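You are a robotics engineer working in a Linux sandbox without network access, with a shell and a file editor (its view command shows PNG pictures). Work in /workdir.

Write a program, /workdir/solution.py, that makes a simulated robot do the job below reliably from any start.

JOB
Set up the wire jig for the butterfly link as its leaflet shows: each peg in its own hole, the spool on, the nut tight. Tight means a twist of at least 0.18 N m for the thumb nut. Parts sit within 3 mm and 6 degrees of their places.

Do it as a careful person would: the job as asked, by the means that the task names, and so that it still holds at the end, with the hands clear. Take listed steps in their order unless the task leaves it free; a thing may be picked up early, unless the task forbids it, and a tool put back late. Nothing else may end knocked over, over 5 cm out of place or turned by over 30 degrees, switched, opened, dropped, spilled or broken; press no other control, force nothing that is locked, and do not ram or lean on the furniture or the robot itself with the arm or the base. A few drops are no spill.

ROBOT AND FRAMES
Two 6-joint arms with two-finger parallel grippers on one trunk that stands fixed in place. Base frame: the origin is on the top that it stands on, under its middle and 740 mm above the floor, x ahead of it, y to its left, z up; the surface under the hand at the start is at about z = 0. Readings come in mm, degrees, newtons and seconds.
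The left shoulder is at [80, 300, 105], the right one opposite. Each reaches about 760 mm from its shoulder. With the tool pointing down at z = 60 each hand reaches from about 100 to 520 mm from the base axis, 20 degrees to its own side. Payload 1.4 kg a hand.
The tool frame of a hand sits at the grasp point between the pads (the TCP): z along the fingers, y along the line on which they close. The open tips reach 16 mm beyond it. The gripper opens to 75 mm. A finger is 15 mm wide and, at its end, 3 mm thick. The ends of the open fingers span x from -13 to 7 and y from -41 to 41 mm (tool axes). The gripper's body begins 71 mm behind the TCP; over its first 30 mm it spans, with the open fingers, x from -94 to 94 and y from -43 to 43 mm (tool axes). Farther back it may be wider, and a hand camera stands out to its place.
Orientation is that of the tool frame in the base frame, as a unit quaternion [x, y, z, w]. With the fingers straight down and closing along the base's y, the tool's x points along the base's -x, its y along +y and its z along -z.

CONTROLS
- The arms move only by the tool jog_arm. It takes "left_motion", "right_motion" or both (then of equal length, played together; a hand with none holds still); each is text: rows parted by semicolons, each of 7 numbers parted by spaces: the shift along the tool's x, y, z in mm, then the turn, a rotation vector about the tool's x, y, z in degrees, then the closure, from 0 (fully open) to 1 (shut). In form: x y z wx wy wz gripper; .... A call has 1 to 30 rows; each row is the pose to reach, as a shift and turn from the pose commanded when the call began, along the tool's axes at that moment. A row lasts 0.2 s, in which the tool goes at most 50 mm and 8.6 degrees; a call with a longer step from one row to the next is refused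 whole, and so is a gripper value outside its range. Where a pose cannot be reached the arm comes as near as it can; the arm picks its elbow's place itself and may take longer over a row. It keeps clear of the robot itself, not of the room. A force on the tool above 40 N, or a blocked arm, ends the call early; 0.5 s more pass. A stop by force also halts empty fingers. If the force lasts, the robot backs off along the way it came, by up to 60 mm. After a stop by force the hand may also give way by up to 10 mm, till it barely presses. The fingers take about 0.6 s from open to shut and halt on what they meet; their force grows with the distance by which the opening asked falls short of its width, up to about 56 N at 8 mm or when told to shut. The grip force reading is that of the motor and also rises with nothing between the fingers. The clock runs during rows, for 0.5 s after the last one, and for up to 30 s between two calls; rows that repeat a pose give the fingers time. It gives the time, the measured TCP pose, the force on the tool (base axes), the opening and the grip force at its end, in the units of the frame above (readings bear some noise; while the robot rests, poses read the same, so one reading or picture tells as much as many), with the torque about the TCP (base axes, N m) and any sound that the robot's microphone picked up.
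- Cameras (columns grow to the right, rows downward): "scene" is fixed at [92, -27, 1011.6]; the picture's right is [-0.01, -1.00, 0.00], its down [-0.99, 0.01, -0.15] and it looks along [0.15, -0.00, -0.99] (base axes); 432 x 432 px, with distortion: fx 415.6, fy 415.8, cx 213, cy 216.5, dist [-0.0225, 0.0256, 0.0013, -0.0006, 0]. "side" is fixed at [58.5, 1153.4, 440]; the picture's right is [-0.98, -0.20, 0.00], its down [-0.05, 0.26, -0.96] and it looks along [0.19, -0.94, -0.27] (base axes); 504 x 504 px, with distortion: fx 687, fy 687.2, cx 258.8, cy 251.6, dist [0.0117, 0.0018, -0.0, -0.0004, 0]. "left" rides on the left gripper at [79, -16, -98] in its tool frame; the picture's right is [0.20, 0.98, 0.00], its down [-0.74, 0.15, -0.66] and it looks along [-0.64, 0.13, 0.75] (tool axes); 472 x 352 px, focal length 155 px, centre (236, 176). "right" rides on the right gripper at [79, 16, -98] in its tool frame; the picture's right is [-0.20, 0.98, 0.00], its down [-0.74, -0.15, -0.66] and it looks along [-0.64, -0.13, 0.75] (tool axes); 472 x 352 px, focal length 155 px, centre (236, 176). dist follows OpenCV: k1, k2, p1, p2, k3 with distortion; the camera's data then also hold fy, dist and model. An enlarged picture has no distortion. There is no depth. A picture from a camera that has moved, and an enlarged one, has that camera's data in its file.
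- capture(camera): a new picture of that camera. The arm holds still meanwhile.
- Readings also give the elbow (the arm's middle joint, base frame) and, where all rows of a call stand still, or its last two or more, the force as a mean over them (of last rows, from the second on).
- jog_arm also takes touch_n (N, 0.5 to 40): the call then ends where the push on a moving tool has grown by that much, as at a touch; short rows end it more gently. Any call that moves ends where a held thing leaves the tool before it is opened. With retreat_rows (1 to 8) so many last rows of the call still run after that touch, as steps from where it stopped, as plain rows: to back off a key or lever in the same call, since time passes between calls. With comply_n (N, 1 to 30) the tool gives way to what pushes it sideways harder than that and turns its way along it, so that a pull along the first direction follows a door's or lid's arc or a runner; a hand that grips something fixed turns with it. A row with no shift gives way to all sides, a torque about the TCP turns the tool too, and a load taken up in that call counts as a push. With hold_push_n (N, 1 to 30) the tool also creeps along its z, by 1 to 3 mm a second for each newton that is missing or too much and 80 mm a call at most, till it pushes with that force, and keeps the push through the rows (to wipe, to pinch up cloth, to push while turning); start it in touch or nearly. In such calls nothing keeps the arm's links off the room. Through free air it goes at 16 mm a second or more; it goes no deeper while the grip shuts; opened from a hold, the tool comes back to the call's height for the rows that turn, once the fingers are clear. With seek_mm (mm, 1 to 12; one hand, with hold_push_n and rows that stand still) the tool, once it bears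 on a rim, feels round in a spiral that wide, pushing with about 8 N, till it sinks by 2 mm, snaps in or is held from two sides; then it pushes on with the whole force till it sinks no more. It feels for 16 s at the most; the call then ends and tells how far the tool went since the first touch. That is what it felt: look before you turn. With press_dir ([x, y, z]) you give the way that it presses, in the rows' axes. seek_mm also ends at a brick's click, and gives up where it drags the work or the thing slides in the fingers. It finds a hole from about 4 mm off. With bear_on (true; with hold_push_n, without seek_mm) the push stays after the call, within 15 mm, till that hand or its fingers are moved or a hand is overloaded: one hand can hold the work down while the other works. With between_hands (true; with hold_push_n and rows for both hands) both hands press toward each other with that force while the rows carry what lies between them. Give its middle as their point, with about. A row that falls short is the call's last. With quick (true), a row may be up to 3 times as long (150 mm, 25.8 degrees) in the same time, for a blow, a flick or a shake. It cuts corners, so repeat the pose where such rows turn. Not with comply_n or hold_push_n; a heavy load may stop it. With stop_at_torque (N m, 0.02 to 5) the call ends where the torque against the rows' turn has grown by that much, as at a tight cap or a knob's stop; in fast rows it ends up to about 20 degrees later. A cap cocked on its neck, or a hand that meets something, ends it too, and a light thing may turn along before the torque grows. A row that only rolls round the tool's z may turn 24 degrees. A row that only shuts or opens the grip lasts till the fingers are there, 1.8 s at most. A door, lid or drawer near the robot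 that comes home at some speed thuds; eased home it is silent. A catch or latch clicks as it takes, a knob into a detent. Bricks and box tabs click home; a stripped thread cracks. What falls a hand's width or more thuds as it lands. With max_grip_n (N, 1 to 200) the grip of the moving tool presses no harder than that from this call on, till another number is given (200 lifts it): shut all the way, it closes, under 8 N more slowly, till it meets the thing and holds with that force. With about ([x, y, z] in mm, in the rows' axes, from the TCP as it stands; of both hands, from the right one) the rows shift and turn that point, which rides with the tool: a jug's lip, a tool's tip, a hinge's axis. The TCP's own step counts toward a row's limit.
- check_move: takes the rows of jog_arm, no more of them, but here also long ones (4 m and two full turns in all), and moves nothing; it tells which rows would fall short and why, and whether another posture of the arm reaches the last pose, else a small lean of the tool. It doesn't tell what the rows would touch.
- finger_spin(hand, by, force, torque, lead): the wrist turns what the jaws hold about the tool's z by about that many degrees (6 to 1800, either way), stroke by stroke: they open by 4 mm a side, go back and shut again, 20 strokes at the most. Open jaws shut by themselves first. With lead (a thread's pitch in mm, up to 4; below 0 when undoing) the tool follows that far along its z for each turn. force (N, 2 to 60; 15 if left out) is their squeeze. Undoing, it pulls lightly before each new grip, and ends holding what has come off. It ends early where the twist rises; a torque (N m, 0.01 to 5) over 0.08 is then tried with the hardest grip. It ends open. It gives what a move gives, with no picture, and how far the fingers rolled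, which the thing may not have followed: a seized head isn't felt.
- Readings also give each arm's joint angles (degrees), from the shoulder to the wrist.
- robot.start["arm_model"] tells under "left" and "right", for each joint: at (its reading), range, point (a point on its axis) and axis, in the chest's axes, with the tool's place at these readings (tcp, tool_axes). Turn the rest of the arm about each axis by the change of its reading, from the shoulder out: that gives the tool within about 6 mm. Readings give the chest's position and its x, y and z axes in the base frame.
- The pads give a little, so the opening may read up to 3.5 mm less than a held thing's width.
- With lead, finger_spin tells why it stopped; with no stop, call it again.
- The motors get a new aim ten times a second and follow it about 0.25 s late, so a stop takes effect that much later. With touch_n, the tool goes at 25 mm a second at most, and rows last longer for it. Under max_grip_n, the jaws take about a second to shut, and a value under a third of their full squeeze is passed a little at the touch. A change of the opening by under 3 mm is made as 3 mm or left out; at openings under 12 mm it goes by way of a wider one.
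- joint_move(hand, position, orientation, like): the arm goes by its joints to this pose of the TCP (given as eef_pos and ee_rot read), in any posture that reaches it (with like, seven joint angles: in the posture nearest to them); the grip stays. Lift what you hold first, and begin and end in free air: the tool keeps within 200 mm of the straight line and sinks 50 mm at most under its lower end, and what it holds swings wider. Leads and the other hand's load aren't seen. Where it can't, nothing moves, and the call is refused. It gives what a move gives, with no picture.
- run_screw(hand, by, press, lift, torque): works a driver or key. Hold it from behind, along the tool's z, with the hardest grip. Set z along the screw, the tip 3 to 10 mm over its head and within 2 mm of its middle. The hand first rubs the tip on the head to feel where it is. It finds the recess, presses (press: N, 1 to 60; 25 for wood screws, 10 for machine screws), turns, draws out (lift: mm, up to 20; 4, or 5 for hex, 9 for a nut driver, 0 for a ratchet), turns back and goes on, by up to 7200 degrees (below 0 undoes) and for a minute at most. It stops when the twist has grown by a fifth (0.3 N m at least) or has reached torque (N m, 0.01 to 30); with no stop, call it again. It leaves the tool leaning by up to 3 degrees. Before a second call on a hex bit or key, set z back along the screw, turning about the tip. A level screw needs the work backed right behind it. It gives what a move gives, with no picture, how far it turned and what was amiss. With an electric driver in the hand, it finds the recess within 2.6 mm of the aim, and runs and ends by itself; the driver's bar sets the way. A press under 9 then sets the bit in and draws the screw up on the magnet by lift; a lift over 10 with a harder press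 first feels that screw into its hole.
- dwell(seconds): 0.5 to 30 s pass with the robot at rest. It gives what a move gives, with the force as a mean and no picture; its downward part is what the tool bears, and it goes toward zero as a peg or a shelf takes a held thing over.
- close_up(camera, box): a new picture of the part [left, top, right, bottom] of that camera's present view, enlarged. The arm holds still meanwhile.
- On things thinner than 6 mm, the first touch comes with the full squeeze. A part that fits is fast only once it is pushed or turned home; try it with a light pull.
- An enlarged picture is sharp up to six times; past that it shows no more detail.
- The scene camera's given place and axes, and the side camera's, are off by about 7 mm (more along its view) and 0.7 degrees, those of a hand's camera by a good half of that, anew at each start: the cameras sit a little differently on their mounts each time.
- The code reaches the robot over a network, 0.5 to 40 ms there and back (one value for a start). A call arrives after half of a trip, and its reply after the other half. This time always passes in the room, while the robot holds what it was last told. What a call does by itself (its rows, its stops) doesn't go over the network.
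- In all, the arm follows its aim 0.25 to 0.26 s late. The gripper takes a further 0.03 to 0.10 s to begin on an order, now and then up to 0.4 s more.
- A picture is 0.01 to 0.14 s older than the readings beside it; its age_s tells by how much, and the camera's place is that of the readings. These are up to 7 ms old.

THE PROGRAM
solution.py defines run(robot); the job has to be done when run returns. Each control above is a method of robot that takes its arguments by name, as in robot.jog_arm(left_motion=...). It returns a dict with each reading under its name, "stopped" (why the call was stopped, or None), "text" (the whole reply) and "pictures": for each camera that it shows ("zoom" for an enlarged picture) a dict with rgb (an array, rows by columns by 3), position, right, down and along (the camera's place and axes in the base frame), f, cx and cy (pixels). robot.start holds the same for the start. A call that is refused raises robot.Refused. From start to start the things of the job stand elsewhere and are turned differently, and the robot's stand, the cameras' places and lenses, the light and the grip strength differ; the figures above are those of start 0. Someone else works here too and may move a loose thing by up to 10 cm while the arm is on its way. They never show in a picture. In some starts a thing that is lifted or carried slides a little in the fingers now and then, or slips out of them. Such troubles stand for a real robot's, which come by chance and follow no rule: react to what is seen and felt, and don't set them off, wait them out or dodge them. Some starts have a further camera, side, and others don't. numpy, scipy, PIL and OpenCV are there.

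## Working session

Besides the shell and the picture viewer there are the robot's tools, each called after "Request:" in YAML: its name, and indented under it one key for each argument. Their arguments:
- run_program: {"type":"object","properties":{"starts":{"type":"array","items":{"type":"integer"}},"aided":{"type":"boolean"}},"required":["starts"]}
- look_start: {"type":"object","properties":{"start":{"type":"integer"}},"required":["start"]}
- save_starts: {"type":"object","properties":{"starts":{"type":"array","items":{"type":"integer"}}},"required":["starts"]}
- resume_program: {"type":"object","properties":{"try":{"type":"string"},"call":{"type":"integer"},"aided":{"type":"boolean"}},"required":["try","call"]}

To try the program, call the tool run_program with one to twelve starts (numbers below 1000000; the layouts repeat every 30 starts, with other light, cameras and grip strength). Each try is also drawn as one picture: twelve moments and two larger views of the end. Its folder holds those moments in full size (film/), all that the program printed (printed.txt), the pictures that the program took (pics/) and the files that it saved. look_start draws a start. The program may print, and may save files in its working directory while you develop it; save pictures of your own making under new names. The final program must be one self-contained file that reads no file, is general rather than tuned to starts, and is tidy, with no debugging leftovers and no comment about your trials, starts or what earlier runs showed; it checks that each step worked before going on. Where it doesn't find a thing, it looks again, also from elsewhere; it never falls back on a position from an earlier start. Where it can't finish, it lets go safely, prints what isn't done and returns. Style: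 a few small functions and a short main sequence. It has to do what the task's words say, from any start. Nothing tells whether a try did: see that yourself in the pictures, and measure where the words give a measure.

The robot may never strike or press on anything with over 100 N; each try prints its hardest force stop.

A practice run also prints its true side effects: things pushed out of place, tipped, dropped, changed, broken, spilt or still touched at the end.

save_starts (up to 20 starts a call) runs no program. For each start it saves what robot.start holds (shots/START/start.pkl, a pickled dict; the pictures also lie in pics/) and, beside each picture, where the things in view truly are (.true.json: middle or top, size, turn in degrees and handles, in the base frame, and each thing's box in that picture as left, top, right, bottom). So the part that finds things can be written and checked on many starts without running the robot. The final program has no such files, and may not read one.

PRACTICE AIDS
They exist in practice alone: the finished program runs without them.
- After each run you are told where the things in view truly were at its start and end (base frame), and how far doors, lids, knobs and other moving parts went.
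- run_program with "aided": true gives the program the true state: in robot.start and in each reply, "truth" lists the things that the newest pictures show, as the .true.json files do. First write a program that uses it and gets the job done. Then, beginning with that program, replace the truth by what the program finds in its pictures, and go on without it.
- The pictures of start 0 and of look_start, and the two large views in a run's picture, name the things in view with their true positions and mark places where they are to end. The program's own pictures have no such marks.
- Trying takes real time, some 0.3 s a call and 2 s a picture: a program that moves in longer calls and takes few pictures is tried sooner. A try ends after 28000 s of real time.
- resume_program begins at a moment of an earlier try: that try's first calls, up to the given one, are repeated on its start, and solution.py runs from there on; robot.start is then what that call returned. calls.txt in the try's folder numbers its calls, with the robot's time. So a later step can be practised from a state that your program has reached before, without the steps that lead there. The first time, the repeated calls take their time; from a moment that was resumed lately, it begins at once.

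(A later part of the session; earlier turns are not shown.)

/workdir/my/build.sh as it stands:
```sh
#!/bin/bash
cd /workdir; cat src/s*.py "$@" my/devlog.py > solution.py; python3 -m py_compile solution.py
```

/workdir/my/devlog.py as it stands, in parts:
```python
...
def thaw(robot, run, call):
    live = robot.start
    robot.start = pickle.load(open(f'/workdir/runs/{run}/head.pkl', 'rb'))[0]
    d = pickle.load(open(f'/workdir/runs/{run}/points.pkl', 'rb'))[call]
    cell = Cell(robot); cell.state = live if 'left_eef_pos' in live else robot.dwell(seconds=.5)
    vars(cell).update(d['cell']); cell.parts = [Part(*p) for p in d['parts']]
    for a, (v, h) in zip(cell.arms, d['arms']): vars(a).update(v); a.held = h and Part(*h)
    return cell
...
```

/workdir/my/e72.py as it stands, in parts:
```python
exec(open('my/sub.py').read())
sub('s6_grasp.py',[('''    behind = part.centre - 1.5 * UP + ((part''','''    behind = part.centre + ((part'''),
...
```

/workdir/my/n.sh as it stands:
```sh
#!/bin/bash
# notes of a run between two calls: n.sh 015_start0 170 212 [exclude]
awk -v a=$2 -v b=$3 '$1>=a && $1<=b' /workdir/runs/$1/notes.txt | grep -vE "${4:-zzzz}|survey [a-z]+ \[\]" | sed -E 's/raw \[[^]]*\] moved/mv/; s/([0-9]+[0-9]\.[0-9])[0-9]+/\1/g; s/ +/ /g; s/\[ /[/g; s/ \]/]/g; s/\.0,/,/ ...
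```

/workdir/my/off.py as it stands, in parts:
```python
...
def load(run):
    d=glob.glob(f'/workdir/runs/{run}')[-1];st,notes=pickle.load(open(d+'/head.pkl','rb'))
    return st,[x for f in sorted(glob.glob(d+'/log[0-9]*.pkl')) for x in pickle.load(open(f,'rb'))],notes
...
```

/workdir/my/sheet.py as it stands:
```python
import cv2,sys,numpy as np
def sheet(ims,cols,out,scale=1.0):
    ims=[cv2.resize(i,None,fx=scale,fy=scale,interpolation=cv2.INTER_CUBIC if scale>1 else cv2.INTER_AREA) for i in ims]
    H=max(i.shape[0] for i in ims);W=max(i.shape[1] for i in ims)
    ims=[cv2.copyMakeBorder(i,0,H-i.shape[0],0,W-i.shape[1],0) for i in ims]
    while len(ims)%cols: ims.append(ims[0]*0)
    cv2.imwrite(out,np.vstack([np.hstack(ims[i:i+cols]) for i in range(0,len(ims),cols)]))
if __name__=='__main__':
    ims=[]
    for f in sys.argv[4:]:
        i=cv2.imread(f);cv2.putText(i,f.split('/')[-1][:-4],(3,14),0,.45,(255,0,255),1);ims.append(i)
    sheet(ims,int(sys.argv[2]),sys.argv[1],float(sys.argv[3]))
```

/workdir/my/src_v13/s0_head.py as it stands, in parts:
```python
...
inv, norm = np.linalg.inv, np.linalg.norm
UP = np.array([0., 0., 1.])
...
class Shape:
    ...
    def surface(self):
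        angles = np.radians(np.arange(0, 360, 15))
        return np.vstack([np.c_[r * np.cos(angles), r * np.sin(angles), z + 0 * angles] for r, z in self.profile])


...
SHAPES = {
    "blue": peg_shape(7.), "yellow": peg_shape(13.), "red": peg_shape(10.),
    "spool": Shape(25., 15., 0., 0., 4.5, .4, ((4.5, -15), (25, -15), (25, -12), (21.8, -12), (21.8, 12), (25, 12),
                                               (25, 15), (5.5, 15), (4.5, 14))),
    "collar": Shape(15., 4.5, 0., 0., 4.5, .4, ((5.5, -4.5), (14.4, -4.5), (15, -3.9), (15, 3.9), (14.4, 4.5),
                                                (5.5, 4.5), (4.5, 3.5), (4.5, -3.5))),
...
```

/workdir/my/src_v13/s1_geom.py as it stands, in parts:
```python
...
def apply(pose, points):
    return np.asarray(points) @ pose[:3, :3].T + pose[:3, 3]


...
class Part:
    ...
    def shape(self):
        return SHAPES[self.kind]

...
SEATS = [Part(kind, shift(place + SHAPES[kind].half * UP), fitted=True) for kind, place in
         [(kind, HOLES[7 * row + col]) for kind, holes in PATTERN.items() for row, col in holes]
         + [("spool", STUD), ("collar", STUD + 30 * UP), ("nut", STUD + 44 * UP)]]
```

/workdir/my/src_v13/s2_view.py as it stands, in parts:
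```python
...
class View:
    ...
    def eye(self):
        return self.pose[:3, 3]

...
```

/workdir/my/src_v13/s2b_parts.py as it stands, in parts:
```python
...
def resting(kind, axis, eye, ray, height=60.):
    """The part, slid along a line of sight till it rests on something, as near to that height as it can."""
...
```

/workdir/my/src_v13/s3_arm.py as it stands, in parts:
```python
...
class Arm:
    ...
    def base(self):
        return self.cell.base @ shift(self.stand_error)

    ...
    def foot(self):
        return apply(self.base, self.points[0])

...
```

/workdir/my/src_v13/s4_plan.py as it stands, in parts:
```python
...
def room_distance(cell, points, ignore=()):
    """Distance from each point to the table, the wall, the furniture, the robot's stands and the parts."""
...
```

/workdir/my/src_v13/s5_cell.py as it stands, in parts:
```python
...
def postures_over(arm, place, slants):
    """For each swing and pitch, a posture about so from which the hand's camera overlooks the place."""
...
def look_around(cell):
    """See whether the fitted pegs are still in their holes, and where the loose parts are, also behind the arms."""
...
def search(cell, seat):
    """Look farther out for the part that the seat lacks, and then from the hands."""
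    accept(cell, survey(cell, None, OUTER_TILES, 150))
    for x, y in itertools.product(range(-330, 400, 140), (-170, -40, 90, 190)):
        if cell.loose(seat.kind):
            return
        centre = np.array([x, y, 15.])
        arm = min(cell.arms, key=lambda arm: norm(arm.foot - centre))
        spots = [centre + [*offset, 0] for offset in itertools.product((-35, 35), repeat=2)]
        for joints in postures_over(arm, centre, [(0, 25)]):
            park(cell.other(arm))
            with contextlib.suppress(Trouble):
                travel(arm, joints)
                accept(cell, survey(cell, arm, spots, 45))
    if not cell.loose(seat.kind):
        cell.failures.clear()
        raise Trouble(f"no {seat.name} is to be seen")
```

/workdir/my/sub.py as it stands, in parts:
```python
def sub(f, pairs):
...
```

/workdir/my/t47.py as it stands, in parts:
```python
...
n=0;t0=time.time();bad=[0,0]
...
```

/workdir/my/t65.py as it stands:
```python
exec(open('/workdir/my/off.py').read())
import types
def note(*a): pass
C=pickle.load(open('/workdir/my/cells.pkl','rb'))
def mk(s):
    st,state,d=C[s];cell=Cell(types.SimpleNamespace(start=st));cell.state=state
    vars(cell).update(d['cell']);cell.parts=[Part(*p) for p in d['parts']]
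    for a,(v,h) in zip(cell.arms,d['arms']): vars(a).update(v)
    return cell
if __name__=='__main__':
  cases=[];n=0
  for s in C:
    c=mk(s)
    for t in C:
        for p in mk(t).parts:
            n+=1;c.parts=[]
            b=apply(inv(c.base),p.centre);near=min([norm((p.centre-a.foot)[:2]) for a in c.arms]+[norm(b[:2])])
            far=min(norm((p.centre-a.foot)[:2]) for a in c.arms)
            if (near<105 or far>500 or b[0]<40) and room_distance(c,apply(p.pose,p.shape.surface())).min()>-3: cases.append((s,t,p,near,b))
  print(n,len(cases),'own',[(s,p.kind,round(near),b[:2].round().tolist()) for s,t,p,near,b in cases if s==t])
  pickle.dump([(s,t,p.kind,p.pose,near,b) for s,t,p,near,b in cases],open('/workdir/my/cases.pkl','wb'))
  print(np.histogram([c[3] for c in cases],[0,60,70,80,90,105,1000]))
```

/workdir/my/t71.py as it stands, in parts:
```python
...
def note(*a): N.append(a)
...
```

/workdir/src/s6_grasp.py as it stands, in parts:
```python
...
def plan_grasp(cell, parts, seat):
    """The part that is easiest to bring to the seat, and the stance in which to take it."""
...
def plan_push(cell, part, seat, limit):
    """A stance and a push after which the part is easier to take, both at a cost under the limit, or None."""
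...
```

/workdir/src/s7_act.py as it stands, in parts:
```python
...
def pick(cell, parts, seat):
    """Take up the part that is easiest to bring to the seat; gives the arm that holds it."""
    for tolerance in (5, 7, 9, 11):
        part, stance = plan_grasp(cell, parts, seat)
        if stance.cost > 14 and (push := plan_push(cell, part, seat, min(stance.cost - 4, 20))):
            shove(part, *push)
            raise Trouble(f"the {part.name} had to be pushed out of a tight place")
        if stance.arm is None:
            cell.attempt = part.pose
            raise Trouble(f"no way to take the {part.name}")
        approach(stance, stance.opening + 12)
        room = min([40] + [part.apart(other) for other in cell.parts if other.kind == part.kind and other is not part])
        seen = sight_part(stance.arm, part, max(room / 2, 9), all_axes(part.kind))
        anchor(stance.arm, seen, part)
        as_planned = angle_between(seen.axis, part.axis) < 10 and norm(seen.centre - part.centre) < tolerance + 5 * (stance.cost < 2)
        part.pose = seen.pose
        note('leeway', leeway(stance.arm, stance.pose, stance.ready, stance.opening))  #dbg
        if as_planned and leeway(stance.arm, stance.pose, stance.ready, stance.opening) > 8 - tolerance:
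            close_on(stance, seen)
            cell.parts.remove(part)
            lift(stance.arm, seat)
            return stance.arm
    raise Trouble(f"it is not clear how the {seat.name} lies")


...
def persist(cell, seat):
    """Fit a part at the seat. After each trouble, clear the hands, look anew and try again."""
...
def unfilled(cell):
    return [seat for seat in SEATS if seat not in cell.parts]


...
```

```bash
cd /workdir && cat > my/res.sh <<'EOF'
#!/bin/bash
# res.sh RUN CALL: dev build that goes on from that call
cat > /workdir/my/res_tmp.py <<EOT

def run(robot):
    cell = thaw(robot, '$1', $2)
    try:
        for seat in unfilled(cell)[:${3:-99}]:
            persist(cell, seat)
        look_around(cell)
    except Trouble as t:
        note('TROUBLE final', t); print(t)
EOT
/workdir/my/build.sh /workdir/my/res_tmp.py
EOF
chmod +x my/res.sh; my/res.sh 051_start4024 588
```

```text
(no output)
```

Request:
resume_program:
  try: "051_start4024"
  call: 588

```text
start 4024: the program ran to its end; ended at 5242 s after 4853 calls; force stops 0; side effects: none; picture: runs/052_start4024/film.png
truly, at the start (base frame, mm): small blue peg middle [248.0, -244.0, 15.0], turned 172.0 degrees; small blue peg middle [256.0, -166.0, 25.0], turned 123.0 degrees; small blue peg middle [366.0, -14.0, 25.0], turned 24.0 degrees; small blue peg middle [126.0, -71.0, 15.0], turned -1.0 degrees; medium red peg middle [404.0, -44.0, 25.0], turned 51.0 degrees; medium red peg middle [509.0, -86.0, 25.0], turned 17.0 degrees; large yellow peg middle [293.0, -282.0, 15.0], turned 107.0 degrees; large yellow peg middle [260.0, 148.0, 25.0], turned -121.0 degrees; copper wire spool middle [228.0, 221.0, 25.0], turned -16.0 degrees; brake collar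 middle [140.0, 244.0, 13.0], turned 153.0 degrees; thumb nut middle [65.0, 112.0, 17.0], turned -27.0 degrees; short brown ring cone middle [309.0, 451.0, 28.0], turned -50.0 degrees; wire jig leaflet middle [485.0, 171.0, 133.0], turned -50.0 degrees; tall brown ring cone middle [303.0, 505.0, 40.0], turned -50.0 degrees; teal t-shirt middle [612.0, -412.0, 36.0], its own corners (two of the hem, then the upper outer ends) [[666.0, -470.0, 5.0], [614.0, -419.0, 5.0], [656.0, -311.0, 5.0], [588.0, -503.0, 5.0]], the middle of its top edge [576.0, -333.0, 9.0], 20% lying open; white basket middle [621.0, -408.0, 43.0], turned 40.0 degrees
truly, at the end (base frame, mm): small blue peg middle [246.0, -44.0, 32.0], turned -142.0 degrees; small blue peg middle [197.0, -14.0, 32.0], turned 137.0 degrees; small blue peg middle [266.0, -97.0, 32.0], turned 24.0 degrees; small blue peg middle [273.0, -21.0, 32.0], turned -16.0 degrees; medium red peg middle [206.0, -53.0, 32.0], turned 142.0 degrees; medium red peg middle [229.0, -81.0, 32.0], turned -59.0 degrees; large yellow peg middle [283.0, -60.0, 32.0], turned 122.0 degrees; large yellow peg middle [237.0, -5.0, 32.0], turned -133.0 degrees; copper wire spool middle [179.0, 36.0, 43.0], turned 58.0 degrees; brake collar middle [178.0, 36.0, 63.0], turned -136.0 degrees; thumb nut middle [65.0, 112.0, 17.0], turned -27.0 degrees; teal t-shirt middle [612.0, -412.0, 36.0], its own corners (two of the hem, then the upper outer ends) [[666.0, -470.0, 5.0], [614.0, -419.0, 5.0], [656.0, -311.0, 5.0], [588.0, -503.0, 5.0]], the middle of its top edge [576.0, -333.0, 9.0], 20% lying open; short beige ring cone middle [238.0, 535.0, 28.0], turned -50.0 degrees; white basket middle [621.0, -408.0, 43.0], turned 40.0 degrees;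 short white ring cone middle [750.0, -79.0, 28.0], turned -50.0 degrees; short brown ring cone middle [309.0, 451.0, 28.0], turned -50.0 degrees
Trying again: no blue peg is to be seen.
Trying again: no blue peg is to be seen.
Trying again: no blue peg is to be seen.
Trying again: no blue peg is to be seen.
Trying again: no blue peg is to be seen.
Trying again: no yellow peg is to be seen.
Trying again: no yellow peg is to be seen.
Trying again: no red peg is to be seen.
Trying again: no red peg is to be seen.
Trying again: no spool is to be seen.
Trying again: the collar had to be pushed out of a tight place.
Trying again: no nut is to be seen.
Trying again: no nut is to be seen.
Trying again: no nut is to be seen.
Trying again: no nut is to be seen.
Trying again: no nut is to be seen.
Trying again: no nut is to be seen.
Trying again: no nut is to be seen.
Trying again: no nut is to be seen.
Trying again: no nut is to be seen.
Trying again: no nut is to be seen.
Trying again: no nut is to be seen.
Trying again: no nut is to be seen.
Trying again: no nut is to be seen.
Trying again: no nut is to be seen.
Trying again: no nut is to be seen.
Trying again: no nut is to be seen.
Trying again: no nut is to be seen.
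Trying again: no nut is to be seen.
Trying again: no nut is to be seen.
Trying again: no nut is to be seen.
the nut could not be fitted
```

```bash
cd /workdir && sed -i 's/    vars(cell).update(d\[.cell.\]); cell.parts = \[Part(\*p) for p in d\[.parts.\]\]$/    vars(cell).update(d["cell"]); cell.parts = [next((s for s in SEATS if p[3] and np.allclose(s.pose, p[1])), None) or Part(*p) for p in d["parts"]]/' my/devlog.py && grep -c "next((s for s in SEATS" my/devlog.py; grep -m1 -A0 still runs/052_start4024/notes.txt | cut -c1-150; grep still runs/052_start4024/notes.txt | tail -1 | cut -c1-200; n=$(grep -m1 "push option" runs/052_start4024/notes.txt | cut -d' ' -f1); my/n.sh 052_start4024 $n $((n+250)) "down|jig " | head -60
```

```text
1
143 still [1.78, 1.8, 1.8, 1.83, 1.77, 1.79, 1.82, 1.84]
4706 still [1.78, 1.8, 1.8, 1.83, 1.78, 1.8, 1.82, 1.83, 1.78, 1.8, 1.8, 1.83, 1.78, 1.8, 1.82, 1.83]
1655 survey collar [([352,-377,15.0],65,0.43),([-441,112,15.0],60,0.0),([-272,104,4.0],0,1.08)]
1655 push option 11.6 [0 70 0.] 10.3 right [0.51 -0.29 0.81] [72.9 29 91.1 27.4 73.6 67.0]
1659 sight collar [-280.2 108.2 4.5] raw 12.1 moved [-8.27 4.43 0.] tilt 0.21 turned 0.21 score 1.64
1660 push [8.84 -5.68 14.2] [1.04 -2.03 -0.3]
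1662 push [-0.93 -0.5 -1.89] [1.31 -2.65 0.3]
1664 push [-1.11 18.4 -1.68] [0.28 -2.18 0.]
1666 push [0.36 38.7 -2.35] [1.51 -3.2 0.]
1667 push [0.95 56.9 -3.11] [1.53 -2.7 -0.8]
1668 push [-0.77 76.2 -1.82] [2.14 -3.07 0.1]
1669 TROUBLE the collar had to be pushed out of a tight place
1677 still [1.78,1.8,1.8,1.82,1.78,1.8,1.83,1.84,1.78,1.8,1.8,1.82,1.78,1.8,1.83,1.84]
1684 SEATED collar [8.4 6.73 -5.7] 1.88 -0.13
1692 survey nut [([-463,85,14.0],63,0.22)]
1696 survey collar [([130,-194,15.0],90,0.01),([352,-377,15.0],65,0.33),([-441,112,15.0],60,0.0),([78,-240,16.0],76,0.35)]
1711 survey nut [([-342,-138,13.0],90,0.06)]
1713 survey collar [([-299,5,16.0],76,0.25),([-245,-116,15.0],90,0.18)]
1722 survey nut [([-97,64,23.0],90,0.1)]
1726 survey collar [([-273,137,15.0],60,0.25),([-272,46,15.0],60,0.12),([-223,192,15.0],61,0.07),([-260,18,15.0],90,0.0)]
1732 survey collar [([-276,180,4.0],0,1.12)]
1732 plan collar [-275.9 180.1 4.5] 0 left cost 9.27 3.22 hold [-0.19 0 15.9] [0.17 0 -0.98] open 43.0 [21.1 -19.3 137.1 67.7 95.7 -44.9]
1736 sight collar [-283.3 178.9 4.5] raw 2.37 moved [-7.42 -1.15 0.] tilt 0.14 turned 0.14 score 1.56
1736 leeway 41.4
1740 sight collar [-275.9 177.4 4.51] raw 5.15 moved [-0.03 -2.62 0.01] tilt 0.26 turned 0.13 score 1.48
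1748 sight collar [-276.7 177.4 4.12] raw 5.40 moved [-0.84 -0.03 -0.39] tilt 0.23 turned 0.08 score 1.70
1748 closing [0.29 -0.09 0.23] [0.18 -0 -0.98]
1750 held [0.43 0.17 16.0] mv [0.34 0.17 -0.13] axis [0.17 -0.01 -0.99] turned 0.80 score 1.12 open 28.8
1757 held [0.57 0.12 15.9] mv [0.13 -0.05 -0.13] axis [0.17 -0.01 -0.99] turned 0.23 score 1.80 open 28.8
1777 held [0.65 0.13 15.7] mv [0.09 0 -0.18] axis [0.17 -0 -0.99] turned 0.20 score 1.65 open 28.8
1777 gap [0.25 0.1 -0.46] [-0.1 1.77 7.4]
1781 SEATED collar [0.34 0.02 -1.26] 0.12 2.12
1789 survey nut [([464,-301,13.0],90,0.2)]
1800 survey nut [([-345,-147,13.0],90,0.11)]
1855 survey nut [([151,-51,32.0],135,0.0),([148,-19,36.0],36,0.22)]
1861 survey nut [([154,23,38.0],61,0.03)]
1892 survey nut [([154,-49,34.0],60,0.24),([154,0,36.0],43,0.08),([242,-48,34.0],60,0.27)]
```

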